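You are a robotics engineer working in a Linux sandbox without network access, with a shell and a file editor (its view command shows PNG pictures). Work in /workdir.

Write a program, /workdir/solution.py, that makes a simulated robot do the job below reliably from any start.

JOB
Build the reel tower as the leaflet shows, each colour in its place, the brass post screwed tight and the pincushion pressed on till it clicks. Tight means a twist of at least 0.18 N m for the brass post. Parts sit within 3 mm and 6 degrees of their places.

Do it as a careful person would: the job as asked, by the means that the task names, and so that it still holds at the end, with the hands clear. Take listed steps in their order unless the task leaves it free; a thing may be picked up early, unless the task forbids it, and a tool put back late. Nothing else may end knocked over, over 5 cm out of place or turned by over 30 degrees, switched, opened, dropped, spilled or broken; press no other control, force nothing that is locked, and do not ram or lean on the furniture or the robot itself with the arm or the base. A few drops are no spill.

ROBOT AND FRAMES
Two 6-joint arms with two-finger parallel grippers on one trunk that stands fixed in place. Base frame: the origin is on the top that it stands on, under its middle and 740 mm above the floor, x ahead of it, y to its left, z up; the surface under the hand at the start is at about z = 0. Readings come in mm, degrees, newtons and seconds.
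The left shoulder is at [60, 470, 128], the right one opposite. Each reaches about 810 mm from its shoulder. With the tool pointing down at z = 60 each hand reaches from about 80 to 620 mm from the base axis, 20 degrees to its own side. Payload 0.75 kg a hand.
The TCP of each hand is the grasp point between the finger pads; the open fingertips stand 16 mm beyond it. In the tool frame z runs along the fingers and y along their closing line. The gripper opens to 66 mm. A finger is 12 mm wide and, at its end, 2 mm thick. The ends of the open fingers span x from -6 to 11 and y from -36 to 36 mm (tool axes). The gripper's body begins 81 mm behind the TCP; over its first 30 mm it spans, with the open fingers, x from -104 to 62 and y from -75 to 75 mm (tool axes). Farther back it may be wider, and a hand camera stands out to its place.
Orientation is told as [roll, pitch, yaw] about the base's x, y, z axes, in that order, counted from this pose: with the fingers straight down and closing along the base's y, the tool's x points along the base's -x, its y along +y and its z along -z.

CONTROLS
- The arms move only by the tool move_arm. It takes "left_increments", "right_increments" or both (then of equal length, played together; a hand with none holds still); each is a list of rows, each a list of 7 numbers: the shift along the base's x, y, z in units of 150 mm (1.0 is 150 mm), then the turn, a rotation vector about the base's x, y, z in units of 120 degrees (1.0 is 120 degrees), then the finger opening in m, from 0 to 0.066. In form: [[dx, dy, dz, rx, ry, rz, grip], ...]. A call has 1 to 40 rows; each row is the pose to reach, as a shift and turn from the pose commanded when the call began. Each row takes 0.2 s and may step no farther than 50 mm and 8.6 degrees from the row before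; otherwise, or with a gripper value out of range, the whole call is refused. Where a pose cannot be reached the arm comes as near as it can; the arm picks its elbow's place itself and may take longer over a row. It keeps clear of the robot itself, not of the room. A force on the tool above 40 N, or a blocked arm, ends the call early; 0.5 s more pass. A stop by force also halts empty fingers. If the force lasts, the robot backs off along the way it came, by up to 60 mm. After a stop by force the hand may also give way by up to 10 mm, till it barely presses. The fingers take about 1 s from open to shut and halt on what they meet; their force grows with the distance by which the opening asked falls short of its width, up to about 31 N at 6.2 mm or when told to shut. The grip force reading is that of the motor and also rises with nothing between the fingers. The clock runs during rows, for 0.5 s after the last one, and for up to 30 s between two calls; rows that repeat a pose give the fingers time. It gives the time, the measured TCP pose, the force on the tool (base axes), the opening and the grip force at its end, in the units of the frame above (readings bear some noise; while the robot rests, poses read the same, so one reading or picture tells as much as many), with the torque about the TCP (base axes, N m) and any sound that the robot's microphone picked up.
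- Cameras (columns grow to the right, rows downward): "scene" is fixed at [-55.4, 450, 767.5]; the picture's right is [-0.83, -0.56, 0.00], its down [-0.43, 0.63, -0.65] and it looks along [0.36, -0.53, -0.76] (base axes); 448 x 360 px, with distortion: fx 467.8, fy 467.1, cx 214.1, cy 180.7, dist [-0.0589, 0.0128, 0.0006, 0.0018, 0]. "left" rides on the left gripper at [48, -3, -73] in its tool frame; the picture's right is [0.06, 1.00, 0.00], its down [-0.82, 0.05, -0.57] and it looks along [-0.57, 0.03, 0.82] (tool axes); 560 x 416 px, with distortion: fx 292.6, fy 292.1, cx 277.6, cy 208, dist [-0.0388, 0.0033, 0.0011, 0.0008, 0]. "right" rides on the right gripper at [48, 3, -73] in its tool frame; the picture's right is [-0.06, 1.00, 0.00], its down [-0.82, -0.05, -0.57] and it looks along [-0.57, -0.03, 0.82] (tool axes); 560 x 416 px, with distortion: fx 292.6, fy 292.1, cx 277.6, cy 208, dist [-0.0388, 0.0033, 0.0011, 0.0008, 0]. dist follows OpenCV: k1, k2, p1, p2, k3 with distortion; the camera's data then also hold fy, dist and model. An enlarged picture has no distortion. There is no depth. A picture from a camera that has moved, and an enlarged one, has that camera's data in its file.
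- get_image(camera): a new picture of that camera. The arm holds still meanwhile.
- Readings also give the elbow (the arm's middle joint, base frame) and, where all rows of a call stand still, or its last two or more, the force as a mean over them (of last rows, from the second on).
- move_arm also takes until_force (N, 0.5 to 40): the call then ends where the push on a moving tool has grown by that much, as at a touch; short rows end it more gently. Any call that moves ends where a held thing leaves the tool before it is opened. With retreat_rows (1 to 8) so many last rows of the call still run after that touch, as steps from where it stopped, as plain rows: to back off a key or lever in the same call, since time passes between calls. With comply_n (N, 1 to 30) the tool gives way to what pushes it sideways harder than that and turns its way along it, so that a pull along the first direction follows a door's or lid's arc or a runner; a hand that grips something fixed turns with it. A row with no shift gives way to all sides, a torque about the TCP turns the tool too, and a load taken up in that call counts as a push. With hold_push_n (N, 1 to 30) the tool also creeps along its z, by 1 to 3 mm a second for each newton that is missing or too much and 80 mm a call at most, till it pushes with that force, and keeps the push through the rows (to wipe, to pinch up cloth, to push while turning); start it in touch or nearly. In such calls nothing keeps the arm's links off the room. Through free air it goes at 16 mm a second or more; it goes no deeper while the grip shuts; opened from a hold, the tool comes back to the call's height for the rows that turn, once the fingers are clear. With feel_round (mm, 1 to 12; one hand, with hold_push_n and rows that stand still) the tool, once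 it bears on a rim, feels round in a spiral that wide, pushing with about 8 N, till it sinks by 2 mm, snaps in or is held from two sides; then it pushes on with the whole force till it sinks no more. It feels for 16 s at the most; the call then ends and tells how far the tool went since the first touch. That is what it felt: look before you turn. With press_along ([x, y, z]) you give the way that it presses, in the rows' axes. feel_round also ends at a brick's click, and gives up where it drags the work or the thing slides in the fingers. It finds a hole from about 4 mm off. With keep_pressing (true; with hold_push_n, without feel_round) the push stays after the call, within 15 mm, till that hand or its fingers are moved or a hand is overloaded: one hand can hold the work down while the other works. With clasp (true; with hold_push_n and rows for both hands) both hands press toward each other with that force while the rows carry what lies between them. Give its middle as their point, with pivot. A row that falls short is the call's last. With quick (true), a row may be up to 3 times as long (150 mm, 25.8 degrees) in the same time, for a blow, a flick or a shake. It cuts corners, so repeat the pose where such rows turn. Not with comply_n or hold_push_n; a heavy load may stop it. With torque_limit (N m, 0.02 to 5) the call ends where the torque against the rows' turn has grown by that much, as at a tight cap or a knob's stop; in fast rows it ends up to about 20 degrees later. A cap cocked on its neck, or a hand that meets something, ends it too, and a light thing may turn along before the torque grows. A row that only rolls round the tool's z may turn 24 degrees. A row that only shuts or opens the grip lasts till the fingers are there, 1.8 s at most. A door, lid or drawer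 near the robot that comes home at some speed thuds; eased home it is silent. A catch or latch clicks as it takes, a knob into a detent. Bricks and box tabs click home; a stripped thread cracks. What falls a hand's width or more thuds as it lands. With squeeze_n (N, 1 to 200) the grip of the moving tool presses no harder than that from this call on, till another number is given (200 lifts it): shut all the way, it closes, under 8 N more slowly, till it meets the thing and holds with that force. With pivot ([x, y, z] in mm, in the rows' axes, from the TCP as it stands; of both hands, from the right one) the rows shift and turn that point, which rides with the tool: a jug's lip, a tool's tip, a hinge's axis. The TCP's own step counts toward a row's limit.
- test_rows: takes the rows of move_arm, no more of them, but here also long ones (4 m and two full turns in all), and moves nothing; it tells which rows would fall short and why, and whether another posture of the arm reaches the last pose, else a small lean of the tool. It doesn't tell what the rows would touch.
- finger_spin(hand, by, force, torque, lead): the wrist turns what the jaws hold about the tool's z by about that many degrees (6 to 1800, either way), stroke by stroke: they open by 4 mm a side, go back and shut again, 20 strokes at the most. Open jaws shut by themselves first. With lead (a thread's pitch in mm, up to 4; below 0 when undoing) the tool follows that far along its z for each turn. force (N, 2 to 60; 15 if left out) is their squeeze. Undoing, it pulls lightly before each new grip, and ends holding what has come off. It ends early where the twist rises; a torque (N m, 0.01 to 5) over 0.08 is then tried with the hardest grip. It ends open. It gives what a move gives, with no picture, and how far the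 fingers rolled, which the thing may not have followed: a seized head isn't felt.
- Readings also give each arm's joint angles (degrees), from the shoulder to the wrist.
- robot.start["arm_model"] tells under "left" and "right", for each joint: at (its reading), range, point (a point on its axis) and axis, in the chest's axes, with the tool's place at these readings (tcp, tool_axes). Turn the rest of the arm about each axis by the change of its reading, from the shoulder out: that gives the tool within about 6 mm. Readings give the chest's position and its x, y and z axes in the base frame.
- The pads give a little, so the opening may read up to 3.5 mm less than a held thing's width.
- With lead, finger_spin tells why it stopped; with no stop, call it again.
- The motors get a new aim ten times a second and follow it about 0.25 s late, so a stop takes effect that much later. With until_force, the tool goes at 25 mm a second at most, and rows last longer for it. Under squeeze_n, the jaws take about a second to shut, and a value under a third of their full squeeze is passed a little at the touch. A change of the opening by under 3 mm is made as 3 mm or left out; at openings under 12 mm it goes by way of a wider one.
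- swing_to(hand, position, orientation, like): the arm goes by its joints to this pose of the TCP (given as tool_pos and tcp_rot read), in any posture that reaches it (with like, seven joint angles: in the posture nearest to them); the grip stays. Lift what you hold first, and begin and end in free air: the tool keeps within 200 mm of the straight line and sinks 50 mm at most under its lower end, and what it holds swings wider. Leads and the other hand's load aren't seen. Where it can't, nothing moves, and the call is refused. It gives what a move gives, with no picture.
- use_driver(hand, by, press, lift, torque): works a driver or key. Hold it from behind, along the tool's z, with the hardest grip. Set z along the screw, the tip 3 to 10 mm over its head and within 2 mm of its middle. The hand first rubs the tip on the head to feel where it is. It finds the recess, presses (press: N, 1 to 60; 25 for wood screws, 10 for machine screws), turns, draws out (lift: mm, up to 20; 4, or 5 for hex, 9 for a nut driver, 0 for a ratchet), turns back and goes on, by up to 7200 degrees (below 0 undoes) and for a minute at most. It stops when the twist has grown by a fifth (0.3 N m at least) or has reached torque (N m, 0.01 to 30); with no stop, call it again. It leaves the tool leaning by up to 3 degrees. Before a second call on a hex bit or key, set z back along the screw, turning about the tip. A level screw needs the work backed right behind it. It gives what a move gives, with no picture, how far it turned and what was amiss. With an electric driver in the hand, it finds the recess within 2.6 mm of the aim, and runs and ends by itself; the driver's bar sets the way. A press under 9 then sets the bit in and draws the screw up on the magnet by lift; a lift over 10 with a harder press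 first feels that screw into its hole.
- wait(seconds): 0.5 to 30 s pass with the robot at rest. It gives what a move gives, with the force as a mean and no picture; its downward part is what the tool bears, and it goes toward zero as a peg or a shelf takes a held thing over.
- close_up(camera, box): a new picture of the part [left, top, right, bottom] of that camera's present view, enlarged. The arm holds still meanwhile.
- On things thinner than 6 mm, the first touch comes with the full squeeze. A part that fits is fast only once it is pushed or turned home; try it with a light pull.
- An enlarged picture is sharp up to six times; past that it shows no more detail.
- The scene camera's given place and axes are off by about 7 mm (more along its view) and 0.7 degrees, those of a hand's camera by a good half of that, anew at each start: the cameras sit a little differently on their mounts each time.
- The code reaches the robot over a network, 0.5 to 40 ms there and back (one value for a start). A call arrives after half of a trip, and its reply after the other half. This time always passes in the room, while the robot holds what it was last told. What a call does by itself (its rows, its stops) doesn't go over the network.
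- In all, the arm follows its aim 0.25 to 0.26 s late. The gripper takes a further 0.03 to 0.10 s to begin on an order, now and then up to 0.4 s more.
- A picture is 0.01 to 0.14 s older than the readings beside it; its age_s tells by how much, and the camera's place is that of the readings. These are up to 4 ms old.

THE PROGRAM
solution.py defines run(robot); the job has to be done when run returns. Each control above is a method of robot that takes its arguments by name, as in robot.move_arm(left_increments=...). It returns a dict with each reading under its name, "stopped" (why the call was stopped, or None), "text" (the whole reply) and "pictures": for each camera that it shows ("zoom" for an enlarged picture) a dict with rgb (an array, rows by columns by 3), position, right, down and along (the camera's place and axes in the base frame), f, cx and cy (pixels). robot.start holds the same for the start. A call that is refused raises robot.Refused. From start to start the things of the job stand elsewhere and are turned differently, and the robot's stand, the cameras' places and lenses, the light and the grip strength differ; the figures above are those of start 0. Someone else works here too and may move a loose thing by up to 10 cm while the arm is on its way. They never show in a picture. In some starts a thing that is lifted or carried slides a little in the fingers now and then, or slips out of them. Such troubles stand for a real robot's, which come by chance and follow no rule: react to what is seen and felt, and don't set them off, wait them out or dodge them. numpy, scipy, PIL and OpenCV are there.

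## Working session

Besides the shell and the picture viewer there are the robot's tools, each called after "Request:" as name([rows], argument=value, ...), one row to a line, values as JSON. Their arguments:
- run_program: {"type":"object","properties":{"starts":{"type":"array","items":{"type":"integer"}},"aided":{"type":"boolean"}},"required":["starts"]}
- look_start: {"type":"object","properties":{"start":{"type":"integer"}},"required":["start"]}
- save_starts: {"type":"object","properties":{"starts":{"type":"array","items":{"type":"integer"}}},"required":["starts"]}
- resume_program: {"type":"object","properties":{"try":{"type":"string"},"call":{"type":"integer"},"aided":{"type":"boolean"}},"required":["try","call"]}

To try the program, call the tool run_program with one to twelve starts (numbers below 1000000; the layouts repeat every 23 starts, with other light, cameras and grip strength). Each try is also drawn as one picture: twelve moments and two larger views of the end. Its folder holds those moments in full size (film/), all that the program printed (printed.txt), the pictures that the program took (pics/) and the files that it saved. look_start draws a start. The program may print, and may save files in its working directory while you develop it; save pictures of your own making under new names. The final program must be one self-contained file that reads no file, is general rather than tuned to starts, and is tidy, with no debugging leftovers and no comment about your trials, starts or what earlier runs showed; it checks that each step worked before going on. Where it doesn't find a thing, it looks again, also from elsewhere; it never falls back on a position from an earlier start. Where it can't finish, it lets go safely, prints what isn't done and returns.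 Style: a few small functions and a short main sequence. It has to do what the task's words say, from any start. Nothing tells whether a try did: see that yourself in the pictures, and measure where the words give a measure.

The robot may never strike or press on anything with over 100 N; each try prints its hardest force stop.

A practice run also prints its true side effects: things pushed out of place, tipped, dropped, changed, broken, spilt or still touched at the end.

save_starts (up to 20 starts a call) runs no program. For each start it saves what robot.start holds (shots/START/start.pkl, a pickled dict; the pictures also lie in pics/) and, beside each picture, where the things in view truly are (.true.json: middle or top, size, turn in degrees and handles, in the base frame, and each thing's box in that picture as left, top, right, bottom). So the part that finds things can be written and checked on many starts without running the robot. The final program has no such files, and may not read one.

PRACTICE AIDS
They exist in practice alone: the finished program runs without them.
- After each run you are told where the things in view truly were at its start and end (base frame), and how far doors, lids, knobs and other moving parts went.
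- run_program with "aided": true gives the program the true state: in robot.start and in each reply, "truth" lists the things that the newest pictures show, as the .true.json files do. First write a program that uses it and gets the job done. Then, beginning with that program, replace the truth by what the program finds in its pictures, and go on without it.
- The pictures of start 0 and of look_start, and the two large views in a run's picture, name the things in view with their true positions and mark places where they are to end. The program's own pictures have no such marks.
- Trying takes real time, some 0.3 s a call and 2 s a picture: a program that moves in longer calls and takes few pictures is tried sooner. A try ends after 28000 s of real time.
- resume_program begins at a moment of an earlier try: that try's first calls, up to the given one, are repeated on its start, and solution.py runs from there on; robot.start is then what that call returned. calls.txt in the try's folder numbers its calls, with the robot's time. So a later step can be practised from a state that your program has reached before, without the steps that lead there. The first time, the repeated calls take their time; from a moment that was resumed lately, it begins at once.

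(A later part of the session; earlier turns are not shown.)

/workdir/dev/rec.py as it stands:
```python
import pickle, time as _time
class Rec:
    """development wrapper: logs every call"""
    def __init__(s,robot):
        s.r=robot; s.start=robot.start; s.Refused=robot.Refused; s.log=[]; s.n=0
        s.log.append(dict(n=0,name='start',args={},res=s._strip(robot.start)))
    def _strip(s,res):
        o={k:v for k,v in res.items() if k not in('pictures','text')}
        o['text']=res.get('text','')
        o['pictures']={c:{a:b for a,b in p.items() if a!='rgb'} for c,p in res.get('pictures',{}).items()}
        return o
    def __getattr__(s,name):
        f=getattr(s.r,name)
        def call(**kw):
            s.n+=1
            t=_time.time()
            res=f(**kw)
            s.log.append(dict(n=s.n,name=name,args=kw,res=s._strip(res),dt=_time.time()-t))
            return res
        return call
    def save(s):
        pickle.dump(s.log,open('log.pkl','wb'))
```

```bash
cd /workdir && ls && cat final.sh build.sh && wc -l src/* && diff -ru bak/src_033 src | head -400
```

```text
__pycache__
bak
build.sh
dev
final.sh
m.py
montage.py
pics
runs
shots
solution.py
src
start0
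#!/bin/bash
# the final single file: the modules without their development lines
cat src/[a-y]_*.py | grep -v '# dev$' > solution.py
python3 -m py_compile solution.py
#!/bin/bash
# usage: build.sh extra.py...   (development build)
cat src/[a-y]_*.py dev/rec.py "$@" > solution.py
python3 -m py_compile solution.py
    96 src/a_geometry.py
   309 src/b_shapes.py
   161 src/c_camera.py
   156 src/c_search.py
   304 src/d_arm.py
   250 src/e_bench.py
   259 src/f_looking.py
   258 src/g_handling.py
   198 src/h_main.py
  1991 total
diff -ru bak/src_033/c_camera.py src/c_camera.py
--- bak/src_033/c_camera.py	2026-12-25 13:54:41.261785704 +0000
+++ src/c_camera.py	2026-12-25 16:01:20.657356335 +0000
@@ -87,6 +87,11 @@
         sure = contrast ** 2 / (contrast ** 2 + .035 ** 2) * (.6 + .4 * contrast / (contrast + .1))
         return peak * sure, steps + (before - after) / np.minimum(2 * (before - 2 * slope + after), -1e-6)
 
+    @property
+    def clarity(self):
+        """For each point: how sure an edge is right on its line."""
+        return (self.strength * (abs(self.place) * self.step < max(.25 * self.scale, .8))).max(1)
+
 
 def freedom(frame, pivot, spread):
     """The ways in which a pose may be off: by so much along and about the axes of a pivot."""
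@@ -112,9 +117,8 @@
 
 def borne_out(shape, frame, views, others=()):
     """For each visible point on the shape's lines: whether a picture shows an edge there."""
-    scans = [EdgeScan(view, shape, frame, 1, others) for view in views]
-    near = np.concatenate([(scan.strength * (abs(scan.place) * scan.step < max(.25 * scan.scale, .8))).max(1) for scan in scans])
-    return near > .25 if len(near) >= 10 else np.zeros(10, bool)
+    clarity = np.concatenate([EdgeScan(view, shape, frame, 1, others).clarity for view in views])
+    return clarity > .25 if len(clarity) >= 10 else np.zeros(10, bool)
 
 
 def fit_widely(shape, frame, views, pivot, spread, reaches, others=(), further=()):
diff -ru bak/src_033/g_handling.py src/g_handling.py
--- bak/src_033/g_handling.py	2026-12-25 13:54:41.261844884 +0000
+++ src/g_handling.py	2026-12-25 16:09:17.333788363 +0000
@@ -44,23 +44,46 @@
     return seen
 
 
-def load_corners(arm):
+def load_corners(arm, room=1.25):
     """Points around the load, with room for it to have slid."""
     middle = arm.held.kind.middle
-    return moved(arm.load, middle + 1.25 * (arm.held.kind.shape.corners - middle))
+    return moved(arm.load, middle + room * (arm.held.kind.shape.corners - middle))
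 
 
-def look_at_load(bench, arm, views):
-    """Measures how the load sits in the fingers, where it may have slid or swung."""
-    part, pads = arm.held, arm.tool @ pose(9 * Z)
-    part.frame = arm.load
-    further = [pads @ pose(rotation=turn(swing * Y)) @ inverse(pads) @ arm.load @ pose(slide * Z)
-               for swing in (0, -10, 10, -20, 20, -35, 35, -50, 50) for slide in (0, -7, 7, 14) if swing or slide]
-    if refit(bench, part, views, pads, [2, .8, 2, 2.5, 4, 2], (8, 3, 1.2), further) < .4 or not arm.holding:
+def peg_clarity(frame, views, others, buried):
+    """How clearly pictures show a peg at this pose; its ends, short as their lines are, count beside its sides."""
+    scans = [EdgeScan(view, PEG.shape, frame, 1, others) for view in views]
+    clarity = np.concatenate([(scan.clarity / .6).clip(0, 1) ** 2 for scan in scans])
+    zones = np.digitize(moved(inverse(frame), np.vstack([scan.points for scan in scans]))[:, 2], [2, 60])
+    return (np.bincount(zones, clarity, 3) + 2) / (np.bincount(zones, minlength=3) + 4) @ [0 if buried else .5, 1, 1]
+
+
+def look_at_load(bench, arm, views, buried=False):
+    """Measures how the load sits in the fingers, where it may have slid or swung; its lower end may be buried."""
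+    part, pads, others = arm.held, arm.tool @ pose(9 * Z), bench.shapes(arm.held)
+    spread, reaches = [2, .8, 2, 2.5, 4, 2], (8, 3, 1.2)
+    part.frame, *further = starts = [pads @ pose(rotation=turn(swing * Y)) @ inverse(pads) @ arm.load @ pose(slide * Z)
+                                     for swing in (0, -10, 10, -20, 20, -35, 35, -50, 50) for slide in (0, -7, 7, -14, 14)]
+    if part.kind is PEG:  # its sides look the same wherever it sits
+        fits = [fit(PEG.shape, start, views, freedom(start, pads, spread), reaches, others) for start in starts]
+        clarity = [peg_clarity(frame, views, others, buried) for frame in fits]
+        part.frame, further = fits[np.argmax(clarity)] if max(clarity) > 1.05 * clarity[0] else arm.load, ()
+        note("   ends", np.argmax(clarity), round(max(clarity) / clarity[0], 2), round(clarity[0], 2))  # dev
+    if refit(bench, part, views, pads, spread, reaches, further) < .4 or not arm.holding:
         raise Trouble(f"the {part.name} is no longer seen in the fingers")
     arm.in_hand = inverse(arm.tool) @ part.frame
 
 
+def safe_to_leave(bench, arm, seat):
+    """Whether the load is seen to be in its seat; a peg that has given way in the fingers may stand on the rim."""
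+    view, top = arm.look(load_corners(arm, 1.5)), 2 * seat.part.kind.middle
+    sight = unit(moved(arm.load, top) - view.eye)
+    look_at_load(bench, arm, [view], buried=True)
+    given_way = length(np.cross(sight, moved(arm.load, top) - view.eye))
+    note("   given way", round(given_way, 1), seat.started)  # dev
+    return seat.started and (seat.part.kind is not PEG or given_way < 1.8)
+
+
 def grasp(bench, plan):
     """Looks at a part from close by and grips it."""
     arm, part = plan.arm, plan.seat.part
@@ -152,12 +175,8 @@
             press(arm, goal, 2)
             return goal
         arm.line_up(mouth, gap, .7)
-        if sinks(arm, mouth) and slides_home(arm, seat, goal):
-            look_at_load(bench, arm, [arm.look(load_corners(arm))])
-            if seat.started:
-                return goal
-            note("not in", inverse(goal) @ arm.load)  # dev
-        note("look", arm, mouth + ring(25, 0), "miss")  # dev
+        if sinks(arm, mouth) and slides_home(arm, seat, goal) and safe_to_leave(bench, arm, seat):
+            return goal
         arm.rise(max(mouth[2] - arm.load[2, 3], 0) + seat.lead + 8)
     raise Trouble(f"the {arm.held.name} does not go in")
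 
@@ -178,11 +197,9 @@
     """Tightening drags the column and the tier to one end of their play; a light grip turns them back to its middle."""
     arm.relax()
     arm.grip(arm.span + 8)
-    note("truth", arm, "before")  # dev
     arm.grip(0, squeeze=12)
     arm.roll(-PLAY, 1.5)
     note("say", arm, f"back {arm.reply[arm.side + '_wrist_torque']}")  # dev
-    note("truth", arm, "after")  # dev
 
 
 def screw_tight(arm, goal):
```

```bash
cd /workdir && cat src/c_search.py && cat dev/t27.py
```

```text
# ------------------------------------------------------------------ searching

# Logarithms of red over green, blue over green and brightness, each against the grey of the mat
TINTS = {"wood": (.18, -.34, .38), "walnut": (.29, -.27, -.2), "brass": (.21, -.75, .06), "velvet": (.7, .01, -.13),
         "red": (.8, -.07, -.1), "orange": (.51, -.65, .14), "yellow": (.16, -.76, .26), "green": (-.17, -.42, -.04),
         "blue": (-.16, .28, -.08), "purple": (.27, .37, 0), "pink": (.46, .11, .32), "white": (.03, -.07, .48)}


def grey_of(views):
    """The colour in which a camera shows the mat: that of the bluest among the middling pixels."""
    colours = np.vstack([view.rgb[:view.size[1] // 2:4, ::4].reshape(-1, 3) for view in views])
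    colours = colours[(colours.mean(1) > 45) & (colours.mean(1) < 190)]
    blueness = colours[:, 2] / colours[:, 0]
    return np.median(colours[blueness >= np.percentile(blueness, 70)], 0)


def tint_of(colours, grey):
    logs = np.log(colours.clip(0) / grey + .08)
    return np.stack([logs[..., 0] - logs[..., 1], logs[..., 2] - logs[..., 1], np.log(np.exp(logs).mean(-1))], -1)


def likeness(tints, colour):
    """How like a colour these tints are; its strength varies more than its hue."""
    red, blue, _ = tint = TINTS[colour]
    gaps = (tints - np.float32(tint)) @ np.float32(turn(bearing(tint) * Z) / [.08 + .17 * np.hypot(red, blue), .08, .4])
    return np.exp(-.5 * (gaps ** 2).sum(-1))


def facing_points(view, shape, frame):
    """Points on those faces of a shape that are turned toward the camera."""
    eye = moved(inverse(frame), view.eye)
    every = len(shape.skin) // 250 + 1
    skin, normals = shape.skin[::every], shape.normals[::every]
    facing = (unit(eye - skin) * normals).sum(1) > .4
    return moved(frame, skin[facing & (shape.distance(skin + .5 * normals) > 0)])


@functools.cache
def resting_poses(kind, uneven):
    """The poses in which such a part can rest at z = 0, with its middle over the origin; it may lean at a step."""
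    step = np.degrees(6 / kind.radius)
    turns = [turn(angle * Z) for angle in (np.arange(0, kind.symmetry, step) if kind.flat else [0])]
    if not kind.flat:
        tilts = [90] + [73, 107] * bool(uneven and kind.radius < 40) if kind.lying_grips else [20] * bool(uneven)
        turns += [turn(angle * Z) @ turn(tilt * Y) for angle in np.arange(0, 180 if kind.reversible else 360, step) for tilt in tilts]
    return [pose(-(rotation @ kind.middle) * [1, 1, 0] - (kind.shape.corners @ rotation[2]).min() * Z, rotation)
            for rotation in turns]


class Search:
    """Looks through one picture for parts, by the edges and colours that the known parts do not explain."""

    BINS, BORDER = 8, 64

    def __init__(self, view, known):
        self.view, smooth = view, cv2.GaussianBlur(view.rgb, (0, 0), .9)
        self.tints, self.likenesses = tint_of(smooth, view.grey).astype(np.float16), {}
        across, down = (cv2.Sobel(smooth, -1, *way, scale=1 / 8) / (smooth + 25) for way in ((1, 0), (0, 1)))
        squares = (across ** 2).sum(2), (down ** 2).sum(2)
        angle = .5 * np.arctan2(2 * (across * down).sum(2), squares[0] - squares[1])
        self.open, explained = np.ones(angle.shape, np.uint8), np.zeros((self.BINS, *angle.shape), np.uint8)
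        for shape, frame in view.occluders:
            self.cover(shape, frame)
        strength = sum(squares) / (sum(squares) + .03 ** 2) * cv2.erode(self.open, np.ones((5, 5)))
        for part in known:
            self.mark(explained, part.kind.shape, part.frame)
            if part.kind is FOOT:
                self.mark(explained, MAT_EDGES, part.frame)
            elif not part.kind.flat:
                self.cover(part.kind.shape, part.frame)
        # For each direction of an edge: how well each pixel bears one out
        edges = np.array([strength * np.cos(angle - np.float32(k * np.pi / self.BINS)) ** 6
                          * (1 - .7 * cv2.dilate(explained[k], np.ones((7, 7)))) for k in range(self.BINS)], np.float32)
        spread = np.array([cv2.dilate(one, np.ones((3, 3))) for one in edges])
        self.answers = self.in_hundredths(spread - .4 * np.roll(spread, self.BINS // 2, 0))
        self.edginess = cv2.resize(edges.max(0) ** 3, None, fx=.25, fy=.25, interpolation=cv2.INTER_AREA)

    def in_hundredths(self, maps):
        return np.pad((100 * maps).round().astype(np.int8), [(0, 0)] * (maps.ndim - 2) + 2 * [(self.BORDER, self.BORDER)])

    def cover(self, shape, frame):
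        for corners in shape.pieces:
            points = moved(frame, corners)
            if ((points - self.view.eye) @ self.view.frame[:3, 2]).max() > 5:
                cv2.fillConvexPoly(self.open, cv2.convexHull(self.view.project(points).round().astype(np.int32)), 0)

    def lines(self, shape, frame, most):
        """Pixels on the visible lines of a shape, and the directions of the edges there."""
        eye = moved(inverse(frame), self.view.eye)
        points, tangents = (rows[::len(rows) // most + 1] for rows in shape.lines_from(eye))
        seen = ~shape.hides(eye, points)
        pixels = self.view.project(moved(frame, points[seen]))
        along = self.view.project(moved(frame, points[seen] + tangents[seen])) - pixels
        return pixels, (np.arctan2(along[:, 0], -along[:, 1]) * self.BINS / np.pi).round().astype(int) % self.BINS

    def mark(self, explained, shape, frame):
        pixels, bins = self.lines(shape, frame, 9999)
        shown = self.view.shows(pixels)
        columns, rows = pixels[shown].round().astype(int).T
        explained[(bins[shown] + [[-1], [0], [1]]) % self.BINS, rows, columns] = 1

    def colours(self, colour):
        if colour not in self.likenesses:
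            self.likenesses = {colour: self.in_hundredths(likeness(self.tints, colour) * self.open)}
        return self.likenesses[colour]

    def seeds(self, part, region):
        """Promise and pixel of the spots that have the part's colour and some edges, and are seen from above."""
        size = part.kind.radius * self.view.scale(self.view.hit(self.view.middle * [1, .5], 20)) / 4
        colours = self.colours(part.colour)[self.BORDER:-self.BORDER, self.BORDER:-self.BORDER] / 100
        colours = cv2.resize(colours, None, fx=.25, fy=.25, interpolation=cv2.INTER_AREA)
        heat = cv2.GaussianBlur(colours, (0, 0), size / 4) * cv2.GaussianBlur(self.edginess * cv2.dilate(colours, None), (0, 0), size / 2.5)
        pixels = np.indices(heat.shape)[::-1].reshape(2, -1).T * 4 + 1.5
        places = self.view.hit(pixels, 20)
        heat = heat.ravel() * np.interp(unit(self.view.eye - places)[:, 2], [.45, .7], [0, 1])
        heat *= region(places) | region(self.view.hit(pixels, MAT_TOP + part.kind.middle[2]))
        while heat.max() > .002:
            seed = pixels[heat.argmax()]
            yield heat.max(), seed
            heat[length(pixels - seed, axis=1) < 3.4 * size] = 0

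    def slide(self, part, frame):
        """Slides a part's picture about; gives the best score and the pose that goes with it."""
        view, shape = self.view, part.kind.shape
        (pixels, bins), middle = self.lines(shape, frame, 260), moved(frame, part.kind.middle)
        reach = int(min((.6 * part.kind.radius + 3) * view.scale(middle), self.BORDER - 2))
        steps = np.arange(-reach, reach + 1, 2)

        def means(maps, spots):
            spots = spots.round().astype(int).clip(reach - self.BORDER, view.size + self.BORDER - reach - 1) + self.BORDER
            return sum((image[row - reach:row + reach + 1:2, column - reach:column + reach + 1:2]
                        for image, (column, row) in zip(maps, spots)), np.int16(0)) / (100 * max(len(spots), 1))

        inside = view.project(facing_points(view, shape, frame))
        scores = means([self.answers[k] for k in bins], pixels) * (.25 + means(itertools.repeat(self.colours(part.colour)), inside))
        shift = steps[list(np.unravel_index(scores.argmax(), scores.shape))[::-1]]
        return scores.max(), shifted(frame, view.hit(view.project(middle) + shift, middle[2]) - middle)

    def guesses(self, part, seed, level):
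        """Scores and rough poses of a part about a pixel; `level` gives the height that it would rest on."""
        ray = [self.view.hit(seed, height) for height in range(150, -1, -5)]
        place = next(point for point in ray if point[2] < level(point) + 10 + part.kind.middle[2] / 2)
        floor, around = level(place), {level(point) for point in place + ring(part.kind.radius, 0, count=6)}
        frames = [shifted(rest, [*self.view.hit(seed, floor + moved(rest, part.kind.middle)[2])[:2], floor])
                  for rest in resting_poses(part.kind, len(around) > 1)]
        return sorted((self.slide(part, frame) for frame in frames), key=lambda guess: -guess[0])[:2]


def best_guesses(part, searches, region, level, count):
    """Score, rough pose and picture of the best guesses at a part, from so many of the likeliest spots."""
    seeds = [(*seed, search) for search in searches for seed in itertools.islice(search.seeds(part, region), count)]
    guesses = [(*guess, search.view) for _, seed, search in sorted(seeds, key=lambda seed: -seed[0])[:count]
               for guess in search.guesses(part, seed, level)]
    return sorted(guesses, key=lambda guess: -guess[0])[:count // 3 + 3]
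import sys;sys.path.insert(0,'/workdir/dev')
import off
from off import *
def views_of(run,B,a,b,wide=True):
    d='/workdir/runs/'+run;files=sorted((f for f in glob.glob(d+'/pics/*.png') if not f.split('/')[-1].startswith('000')),key=lambda f:int(f.split('/')[-1].split('_')[0]))
    calls=[int(l.split()[0]) for l in open(d+'/calls.txt') if 'close_up' in l or 'get_image' in l];V=[];side=None
    for c,f in zip(calls,files):
        n,cam=f.split('/')[-1][:-4].split('_');side=cam if cam!='zoom' else side
        if a<=c<=b and (cam!='zoom' or not wide):
            arm=getattr(B,side);arm.drift=np.eye(4);p=load(d,int(n));arm.joints=arm.unchain(shifted(arm.given_camera(p)@inverse(arm.given_mount),-np.median(arm.offsets,0)))
            v=View(p,arm.tool@arm.mount(),[(fingers(67.3,1.3),arm.tool)],arm.grey);v.n=c;V.append(v)
    return V
def setup(k):
    run,ref,name,a,b=[('033_start114','034_start114','peg for the purple reel',714,800),('033_start115','034_start115','peg for the white reel',int(sys.argv[2]) if len(sys.argv)>2 else 0,int(sys.argv[3]) if len(sys.argv)>3 else 0)][k]
    B,steps=bench_at(ref,9999);part=[p for p in B.parts if p.name==name][0];part.frame=None;part.loose=True
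    return B,steps,part,views_of(run,B,a,b)
if __name__=='__main__':
    B,steps,part,V=setup(int(sys.argv[1]));print([v.n for v in V])
    true=pose([305,-102,126],axes(heading(-31.),Z))@pose(-31*Z)
    print('level',B.level(moved(true,31*Z)),'clash',clashes(B,part,true),'merit',merit(B,part,true,V)[0],[(round(w,2),v.n) for w,v in clearest(part,true,V,B.shapes(part))])
    for vs_ in (V[:3],V):
      for count in (9,30):
        R=sorted(candidates(B,[part],vs_,table_region(B,60),count),key=lambda r:-r[0])
        print(len(vs_),count,[(round(float(w),2),moved(f,31*Z).round().tolist()) for w,f,_ in R[:5]])
    sheet([draw(v,[(PEG.shape,true)]) for v in V[:6]],3,.7)
```

```bash
cd /workdir && cat src/g_handling.py src/h_main.py
```

```text
# ------------------------------------------------------------------ handling

TIGHT, SLIPPING = .29, .24  # N m as the wrist reads it, with its own friction: aimed at, and enough if the fingers slip
PLAY = 3.  # how far the tier can turn with the column in its socket
SCREWING_GRIP = tilted(43 * Z) @ inverse(pose(4 * Z))  # on the post's axis
FITTING_GRIPS = {POST: [SCREWING_GRIP], COLUMN: COLUMN.grips[:3]}  # from the others, the column's turn is not seen


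def tenon_contrast(view, frame):
    """How clearly a picture shows the long edges of the column's upper tenon at this pose."""
    across, along = np.meshgrid(np.linspace(4.75, 6.85, 8), np.linspace(-6.5, 6.5, 27))
    total = 0
    for angle, height in itertools.product((60, 180, 300), (88.2, 101.3)):
        points = moved(frame, across[..., None] * heading(angle) + along[..., None] * heading(angle + 90) + height * Z)
        seen = ~view.hidden(points[:, 4], [(COLUMN.shape, frame)]) & view.shows(view.project(points[:, 4]))
        steps = np.diff(np.log(view.colours(view.project(points)).clip(0) + 20), axis=1)[seen].clip(-.04, .04)
        total += length(steps.sum(0), axis=-1).max()
    return total


def refit(bench, part, views, pivot, spread, reaches, further=()):
    """Corrects a part's pose from pictures, and returns the share of its lines that they bear out."""
    before = part.frame  # dev
    part.frame, support = fit_widely(part.kind.shape, part.frame, views, pivot, spread, reaches, bench.shapes(part), further)
    if part.kind is COLUMN and part.loose and not part.lying:
        contrasts = [tenon_contrast(views[-1], spun(part.frame, angle)) for angle in range(-60, 60)]
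        part.frame = spun(part.frame, gaussian_filter1d(contrasts, 1.5, mode="wrap").argmax() - 60)
        note("   tenon", round(max(contrasts), 1), round(np.median(contrasts), 1))  # dev
    note("refit", part, views, bench.shapes(part), before, support)  # dev
    return support


def anchor(bench, arm, views, landmark):
    """Takes the arm's error at this posture and the tower's play from how a landmark appears; tells whether it does."""
    known, play = landmark.frame, {FOOT: [.3, .3, .3], RACK: [.3, .3, 1]}.get(landmark.kind, [.8, .8, 2])
    seen = refit(bench, landmark, views, pose(landmark.middle), [4, 4, 3, *play], (10, 3, 1.2)) > .45
    correction, landmark.frame = known @ inverse(landmark.frame), known
    if seen:
        arm.drift = correction @ arm.drift
        for view in views:
            view.move(correction)
    return seen


def load_corners(arm, room=1.25):
    """Points around the load, with room for it to have slid."""
    middle = arm.held.kind.middle
    return moved(arm.load, middle + room * (arm.held.kind.shape.corners - middle))


def peg_clarity(frame, views, others, buried):
    """How clearly pictures show a peg at this pose; its ends, short as their lines are, count beside its sides."""
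    scans = [EdgeScan(view, PEG.shape, frame, 1, others) for view in views]
    clarity = np.concatenate([(scan.clarity / .6).clip(0, 1) ** 2 for scan in scans])
    zones = np.digitize(moved(inverse(frame), np.vstack([scan.points for scan in scans]))[:, 2], [2, 60])
    return (np.bincount(zones, clarity, 3) + 2) / (np.bincount(zones, minlength=3) + 4) @ [0 if buried else .5, 1, 1]


def look_at_load(bench, arm, views, buried=False):
    """Measures how the load sits in the fingers, where it may have slid or swung; its lower end may be buried."""
    part, pads, others = arm.held, arm.tool @ pose(9 * Z), bench.shapes(arm.held)
    spread, reaches = [2, .8, 2, 2.5, 4, 2], (8, 3, 1.2)
    part.frame, *further = starts = [pads @ pose(rotation=turn(swing * Y)) @ inverse(pads) @ arm.load @ pose(slide * Z)
                                     for swing in (0, -10, 10, -20, 20, -35, 35, -50, 50) for slide in (0, -7, 7, -14, 14)]
    if part.kind is PEG:  # its sides look the same wherever it sits
        fits = [fit(PEG.shape, start, views, freedom(start, pads, spread), reaches, others) for start in starts]
        clarity = [peg_clarity(frame, views, others, buried) for frame in fits]
        part.frame, further = fits[np.argmax(clarity)] if max(clarity) > 1.05 * clarity[0] else arm.load, ()
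        note("   ends", np.argmax(clarity), round(max(clarity) / clarity[0], 2), round(clarity[0], 2))  # dev
    if refit(bench, part, views, pads, spread, reaches, further) < .4 or not arm.holding:
        raise Trouble(f"the {part.name} is no longer seen in the fingers")
    arm.in_hand = inverse(arm.tool) @ part.frame


def safe_to_leave(bench, arm, seat):
    """Whether the load is seen to be in its seat; a peg that has given way in the fingers may stand on the rim."""
    view, top = arm.look(load_corners(arm, 1.5)), 2 * seat.part.kind.middle
    sight = unit(moved(arm.load, top) - view.eye)
    look_at_load(bench, arm, [view], buried=True)
    given_way = length(np.cross(sight, moved(arm.load, top) - view.eye))
    note("   given way", round(given_way, 1), seat.started)  # dev
    return seat.started and (seat.part.kind is not PEG or given_way < 1.8)


def grasp(bench, plan):
    """Looks at a part from close by and grips it."""
    arm, part = plan.arm, plan.seat.part
    part.frame, tool, arm.span = plan.start, plan.start @ plan.grip, part.kind.width(plan.grip)
    arm.opening = min(arm.span + bench.gape, WIDE_OPEN)
    bench.travel(arm, shifted(tool, -APPROACH * tool[:3, 2]))
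    view = arm.look(part.middle + 1.3 * (part.corners - part.middle))
    if refit(bench, part, [view], pose(part.middle), [4, 4, 2.5, 1.5, 1.5, 3], (8, 3, 1.2)) < .5:
        part.forget()
        raise Trouble(f"the {part.name} is not where it was")
    arm.glide(turned_like(part.frame, plan.start, part.kind.step) @ plan.grip, within=1.8)
    arm.grip(0)
    arm.held, arm.in_hand = part, inverse(arm.tool) @ part.frame
    note("say", arm, "gripped")  # dev
    if not arm.holding:
        raise Trouble(f"the fingers missed the {part.name}")


def sighting_pose(bench, arm, tool, mouth):
    """A pose near this one from which the camera sees the mouth past the load."""
    points = bench.obstacles(arm.held)
    view = View(arm.lens, arm.mount(), [(arm.held.kind.shape, arm.in_hand), (fingers(arm.width), np.eye(4))])
    for shift in [0 * X] + [size * way for size in (10, 20, 30, 40) for way in heading(np.arange(0, 360, 45))]:
        near = shifted(tool, shift)
        rim, joints = moved(inverse(near), mouth + ring(4, 0)), arm.joints_for(near)
        seen = view.shows(view.project(rim), 30).all() and view.hidden(rim).mean() < .4
        if seen and joints is not None and bench.clearance(arm, joints, points, arm.width, True)[0] > 8:
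            return near
    return tool


def sight_seat(bench, arm, seat, goal):
    """Brings the load over its seat and measures both; gives the goal as measured."""
    part, base, height = arm.held, seat.base, 13
    for _ in range(4):
        mouth = shifted(goal, (seat.depth + seat.lead) * Z)
        bench.travel(arm, sighting_pose(bench, arm, shifted(mouth, height * Z) @ inverse(arm.in_hand), mouth[:3, 3]))
        part.frame = arm.load
        views = [arm.look(), arm.look(np.r_[load_corners(arm), mouth[:3, 3] + np.r_[ring(12, 0), ring(12, -seat.lead)]])]
        if seat.depth and not anchor(bench, arm, views, seat.landmark or base):
            arm.drift, height = np.eye(4), height + 10
            continue
        look_at_load(bench, arm, views)
        if seat.landmark:
            refit(bench, base, views, base.frame, [.6, .6, .4, .8, .8, 1.5], (3, 1.2))
        wanted, plan = seat.turned_like(part.frame), bench.plan_with_load(arm, seat)
        if plan.cost == np.inf:
            break
        goal = plan.goal
        if abs(difference(wanted, goal)).max() < 1 and angle_between(part.frame[:3, 2], goal[:3, 2]) < 10:
            return goal
    raise Trouble(f"the {part.name} cannot be lined up with its seat")


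def press(arm, goal, push):
    """Pushes the load down to its goal; gives the height that is left."""
    arm.glide(shifted(goal, -Z) @ inverse(arm.in_hand), 7, push=push)
    note("say", arm, f"home {push} left {arm.load[2, 3] - goal[2, 3]:.1f}")  # dev
    return arm.load[2, 3] - goal[2, 3]


def slides_home(arm, seat, goal):
    """Pushes the load lightly down its seat; tells whether it goes as far as it should."""
    lefts = (press(arm, shifted(goal, seat.snug * Z), push) for push in (0, 5, 10))
    return any(left < allowed for left, allowed in zip(lefts, (1.5, 2.5, 4)))


def sinks(arm, mouth):
    """Lowers the load on the mouth of its seat; tells whether it seems to go in."""
    for depth, push in (arm.load[2, 3] - mouth[2] + 6, 0), (2, 7):
        arm.lower_shoulder(depth, push)
        note("say", arm, f"push {push} sunk {mouth[2] - arm.load[2, 3]:.1f} off {(arm.load[:3, 3] - mouth).round(1)}")  # dev
        if mouth[2] - arm.load[2, 3] > 4:
            return True
    return False


def enter(bench, arm, seat, goal):
    """Brings the load into or onto its seat, after some misses a little off all round; gives the goal as found."""
    gap = 4.
    for offset in [0 * Z] * 3 + list(1.3 * heading(np.arange(5) * 144.)):
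        goal = shifted(sight_seat(bench, arm, seat, goal), offset)
        mouth = moved(goal, seat.depth * Z)
        hover = pose(mouth + gap * Z, goal[:3, :3]) @ inverse(arm.in_hand)
        if seat.lead:
            arm.glide(shifted(hover, seat.lead * Z), within=1.8)
        arm.glide(hover, within=3)
        if not seat.depth:
            press(arm, goal, 2)
            return goal
        arm.line_up(mouth, gap, .7)
        if sinks(arm, mouth) and slides_home(arm, seat, goal) and safe_to_leave(bench, arm, seat):
            return goal
        arm.rise(max(mouth[2] - arm.load[2, 3], 0) + seat.lead + 8)
    raise Trouble(f"the {arm.held.name} does not go in")


def tighten(arm):
    """Turns on by small steps with the hardest grip; tells whether the twist has come up."""
    arm.grip(0)
    twists = [0]
    while arm.rolled < JOINT_HIGH[5] - 4 and len(twists) < (12 if twists[-1] < .1 else 32):
        twists.append(arm.roll(1.5, .75)[arm.side + "_wrist_torque"] @ -arm.tool[:3, 2])
        note("   twist", round(twists[-1], 2), arm.joints.round(1), arm.width)  # dev
        if np.mean(twists[-2:]) > TIGHT:
            return True
    return np.mean(twists[-5:]) > SLIPPING


def take_back_play(arm):
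    """Tightening drags the column and the tier to one end of their play; a light grip turns them back to its middle."""
    arm.relax()
    arm.grip(arm.span + 8)
    arm.grip(0, squeeze=12)
    arm.roll(-PLAY, 1.5)
    note("say", arm, f"back {arm.reply[arm.side + '_wrist_torque']}")  # dev


def screw_tight(arm, goal):
    """Runs the post down stroke by stroke, with a grip that slips before it can do harm, and tightens it."""
    for _ in range(12):
        arm.grip(0, squeeze=12)
        note("say", arm, f"stroke at {difference(goal @ SCREWING_GRIP, arm.tool)[:3]}")  # dev
        if not arm.holding:
            break
        stopped = arm.rolled < 140 and arm.roll(145 - arm.rolled, 8, sink=4, torque_limit=.07)["stopped"]
        note("say", arm, f"rolled {arm.rolled:.0f} {arm.reply[arm.side + '_wrist_torque']} {difference(goal @ SCREWING_GRIP, arm.tool)[:3]}")  # dev
        arm.relax()
        if stopped and tighten(arm) and arm.holding:
            return take_back_play(arm)
        arm.relax()
        arm.grip(arm.span + 12)
        arm.roll(-145 - arm.rolled, 23)
        arm.glide(pose(moved(goal, SCREWING_GRIP[:3, 3]), axes(-Z, arm.tool[:3, 1])), within=1.2, push=0)
    raise Trouble(f"the {arm.held.name} does not get tight")


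def let_go(arm):
    """Opens the fingers a little, without a push left in the arm, and lifts the hand."""
    if arm.held:
        arm.relax()
        arm.grip(max(arm.width, arm.span - 1) + 14)
        arm.held = None
    arm.rise(25)


def look_back(bench, arm, part):
    """Draws the empty hand back and measures how a part stands."""
    back, expected = shifted(arm.tool, -25 * arm.tool[:3, 2]), part.frame
    if arm.line_path(arm.tool, back):
        arm.glide(back)
    if refit(bench, part, [arm.look(part.corners)], part.frame, [1, 1, 3, 1.5, 1.5, 3], (6, 2, 1)) < .5:
        part.frame = expected
        raise Trouble(f"the {part.name} is not seen where it was put")


def click_on(bench, arm, part):
    """Presses on a part's top with the fingertips, harder and harder, till the click is heard."""
    points, top = bench.obstacles(part), moved(part.frame, 2 * part.kind.middle)
    tools = [tool for azimuth in range(0, 360, 20) for tool in grips_at(top, azimuth, (4.5, 0, 16), (0, 12, 24))]
    tool = min(tools, key=lambda tool: bench.pose_cost(arm, [tool, shifted(tool, 25 * Z)], points, 8)
               + angle_between(tool[:3, 2], -Z) / 4 + angle_between(tool[:3, 1], arm.tool[:3, 1]) / 10)
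    bench.travel(arm, shifted(tool, 20 * Z))
    arm.grip(8)
    arm.glide(shifted(tool, 5 * Z), within=1.8)
    for push in range(10, 41, 5):
        if "snap" not in arm.heard:
            arm.glide(shifted(tool, -3 * Z), 7, push=push)
            note("say", arm, f"press {push} {(arm.tool - tool)[:3, 3].round(1)}")  # dev
    arm.glide(shifted(tool, 25 * Z), push=0)
    if "snap" not in arm.heard:
        raise Trouble(f"the {part.name} does not click")


# ------------------------------------------------------------------ building

FOOT_COLOURS, TIER_COLOURS = ("yellow", "orange", "red", "blue", "green"), ("pink", "purple", "white")
EASY, AWKWARD = 30., 48.  # a plan's cost from which it is worth one more grip, and two more, to avoid it
REGRIP = 12.  # the cost of one more grip
MOST_TRIES = 9
MISHAPS = Trouble, ValueError, cv2.error  # the last two, where a picture or a posture cannot be worked out


def pegs_and_reels(bench, base, holes, colours, depth):
    """The leaflet's two steps for the holes of the foot or the tier."""
    pegs, reels = [], []
    for hole, colour in sorted(zip(holes, colours), key=lambda pair: pair[0][1]):
        peg = bench.add(f"peg for the {colour} reel", PEG, "walnut")
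        pegs.append(Seat(peg, base, pose(hole - depth * Z), depth))
        reels.append(Seat(bench.add(f"{colour} reel", REEL, colour), peg, pose(depth * Z), 62 - depth, landmark=base))
    return [pegs, reels]


def leaflet_steps(bench):
    """The seats of each step of the leaflet."""
    column, tier = bench.add("column", COLUMN, "wood"), bench.add("tier", TIER, "wood")
    post, cushion = bench.add("brass post", POST, "brass"), bench.add("pincushion", CUSHION, "velvet")
    upper = pegs_and_reels(bench, tier, TIER_HOLES + 14 * Z, TIER_COLOURS, 11)  # listed first, they get the nearest pegs
    return [*pegs_and_reels(bench, bench.foot, FOOT_HOLES, FOOT_COLOURS, 14),
            [Seat(column, bench.foot, pose(-13 * Z), 13)],
            [Seat(tier, column, pose(88 * Z), 13.5, lead=13.5, landmark=bench.foot)],
            [Seat(post, column, pose(102 * Z), 13, snug=5, landmark=tier)],
            *upper,
            [Seat(cushion, post, pose(52 * Z), 8, snug=2.5)]]


def free_places(bench, arm, part, lying):
    """Poses on the mat in which an arm can leave a part, the roomiest and handiest first."""
    points, ranked, chosen = bench.obstacles(part), [], []
    spots = box_corners(*(np.arange(low + 40, high - 39, 30) for low, high in MAT.T), [-FOOT_HEIGHT])
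    for place, skew in itertools.product(moved(bench.foot.frame, spots), (35, -35) if lying else [0]):
        outward = bearing(place - arm.shoulder)
        rotation = turn((outward + skew) * Z) @ turn(-90 * lying * Y)
        frame = pose(place - (rotation @ part.kind.middle) * [1, 1, 0] - (part.kind.shape.corners @ rotation[2]).min() * Z, rotation)
        taken = np.r_[moved(frame, part.kind.shape.corners[::9]), [place + 70 * rotation[:, 2]]]
        room = KDTree(taken[:, :2]).query(points[:, :2], distance_upper_bound=90)[0].clip(0, 90).min()
        joints = arm.joints_for(tilted(place + 70 * Z, outward))
        if room > 15 and joints is not None:
            ranked.append((bench.awkwardness(joints) - room / 7 + max(place[1], 0) / 25, frame))
    for _, frame in sorted(ranked, key=lambda pair: pair[0]):
        chosen += [frame] * all(length(frame - other) > 45 for other in chosen)
    return chosen


def spare_seats(bench, part, lying=False):
    """Where to put a part for a new grip: on the mat or, to stand a peg, in a free hole of the rack."""
    if part.kind is PEG and not lying:
        seats = [Seat(part, bench.rack, pose(hole), 12.5) for hole in RACK_HOLES if bench.rack.frame is not None]
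        return [seat for seat in seats if length(bench.obstacles(part) - moved(seat.frame, 40 * Z), axis=1).min() > 15]
    frames = free_places(bench, bench.right, part, lying)[:7] + free_places(bench, bench.left, part, lying)[:4]
    return [Seat(part, bench.foot, inverse(bench.foot.frame) @ frame) for frame in frames]


def upright_plan(bench, seat):
    """The way straight to the seat or, where that is awkward, to a place where the part stands for a new grip."""
    best = bench.plan(seat, FITTING_GRIPS.get(seat.part.kind))
    for spare in spare_seats(bench, seat.part) if best.cost > EASY else []:
        if best.cost > EASY:
            plan = bench.plan(spare)
            best = cheapest([best, dataclasses.replace(plan, cost=plan.cost + REGRIP)])
    return best


def choose_plan(bench, seat):
    """The next move for a part; one that lies where it cannot well be stood up is first laid somewhere else."""
    part, best = seat.part, upright_plan(bench, seat)
    for spare in spare_seats(bench, part, lying=True) if part.lying and best.cost > AWKWARD else []:
        if best.cost > AWKWARD and (plan := bench.plan(spare)).cost < best.cost:
            before, part.frame = part.frame, plan.goal
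            plan.cost += upright_plan(bench, seat).cost
            best, part.frame = cheapest([best, plan]), before
    return best


def put_aside(bench, arm, seat, goal):
    seat.part.frame = enter(bench, arm, seat, goal)
    let_go(arm)


def fit_part(bench, seat):
    """Puts a part in its seat and checks it there, or only puts it aside where it needs another grip."""
    part = seat.part
    locate(bench, part)
    started = seat.started
    for bench.gape in GAPES:
        plan = choose_plan(bench, seat)
        note("plan", "started" if started else "", part, plan)  # dev
        if plan.cost < np.inf:
            break
    else:
        part.forget()
        raise Trouble(f"no hand can get at the {part.name}")
    arm = plan.arm
    bench.tried.append(plan.start @ plan.grip)
    grasp(bench, plan)
    goal = seat.turned_like(part.frame)
    if started:
        slides_home(arm, seat, goal)
    else:
        arm.rise(LIFT)
        if part.kind is CUSHION:  # its outline is hard to make out over the tower
            look_at_load(bench, arm, [arm.look(load_corners(arm))])
        if plan.seat is not seat:
            return put_aside(bench, arm, plan.seat, plan.goal)
        arm.heard = ""
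        goal = enter(bench, arm, seat, plan.goal)
    if part.kind is POST:
        screw_tight(arm, goal)
    part.frame = goal
    let_go(arm)
    look_back(bench, arm, part)
    if part.kind is CUSHION and seat.started:
        click_on(bench, arm, part)
    elif not seat.has_part(4.5 if started else 2.5):
        raise Trouble(f"the {part.name} is not home")
    part.frame, part.loose, bench.tried = seat.frame, False, []


def lay_down(bench, arm):
    """Puts the load on a free place: upright if the hand can do that, else on its side, else from straight above."""
    part = arm.held
    for lying in [False, True][:1 + bool(part.kind.lying_grips)]:
        plan = cheapest(bench.plan_with_load(arm, seat, 0) for seat in spare_seats(bench, part, lying))
        if plan.cost < 2 * EASY and arm.holding:
            with contextlib.suppress(*MISHAPS):
                put_aside(bench, arm, plan.seat, plan.goal)
        if not arm.holding:
            return
    points = np.r_[moved(arm.in_hand, part.kind.shape.corners), hand_shape(round(arm.width)).corners]
    underside = [*moved(arm.in_hand, part.kind.middle)[:2], points[:, 2].max()]
    for spare in spare_seats(bench, dataclasses.replace(part, kind=REEL)):
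        tool = tilted(spare.frame[:3, 3], bearing(spare.frame[:3, 3] - arm.shoulder)) @ inverse(pose(underside))
        with contextlib.suppress(Trouble):
            bench.travel(arm, shifted(tool, 40 * Z))
            return arm.glide(tool, push=0)


def recover(bench, seat):
    """Gets the hands empty after a mishap, and notes where to look for what they held."""
    for arm in bench.arms:
        part = arm.held
        if part is None:
            continue
        with contextlib.suppress(*MISHAPS):
            arm.grip(0)
            part.frame = arm.load
            if arm.holding and not (part is seat.part and seat.started):
                arm.rise(25)
                lay_down(bench, arm)
        if arm.held:
            part.frame, holding = arm.load, arm.holding
            if part is seat.part and length(part.frame[:2, 3] - seat.frame[:2, 3]) < 8:
                part.frame = seat.turned_like(part.frame)
            elif not holding:
                part.forget()
            with contextlib.suppress(Trouble):
                let_go(arm)


def build(bench, steps):
    """Works through the leaflet's steps in their order, trying again after each mishap."""
    for seats in steps:
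        while pending := [seat for seat in seats if seat.part.loose]:
            seat = min(pending, key=lambda seat: seat.tries)
            note("step", bench, steps, seat)  # dev
            if seat.tries >= MOST_TRIES:
                raise Trouble(f"the {seat.part.name} cannot be fitted")
            seat.tries += 1
            try:
                fit_part(bench, seat)
            except MISHAPS as trouble:
                print(f"Trying again: {trouble}.")
                note("TROUBLE", trouble)  # dev
                recover(bench, seat)


def run(robot):
    bench = Bench(robot)
    steps = leaflet_steps(bench)
    try:
        calibrate(bench)
        survey(bench)
        build(bench, steps)
    except MISHAPS as trouble:
        print(f"Stopping: {trouble}.")
    for arm in bench.arms * 2:
        with contextlib.suppress(Trouble):
            bench.park(arm)
    undone = [seat.part.name for seats in steps for seat in seats if seat.part.loose]
    print("Not fitted: " + ", ".join(undone) + "." if undone else "The tower is built.")
```

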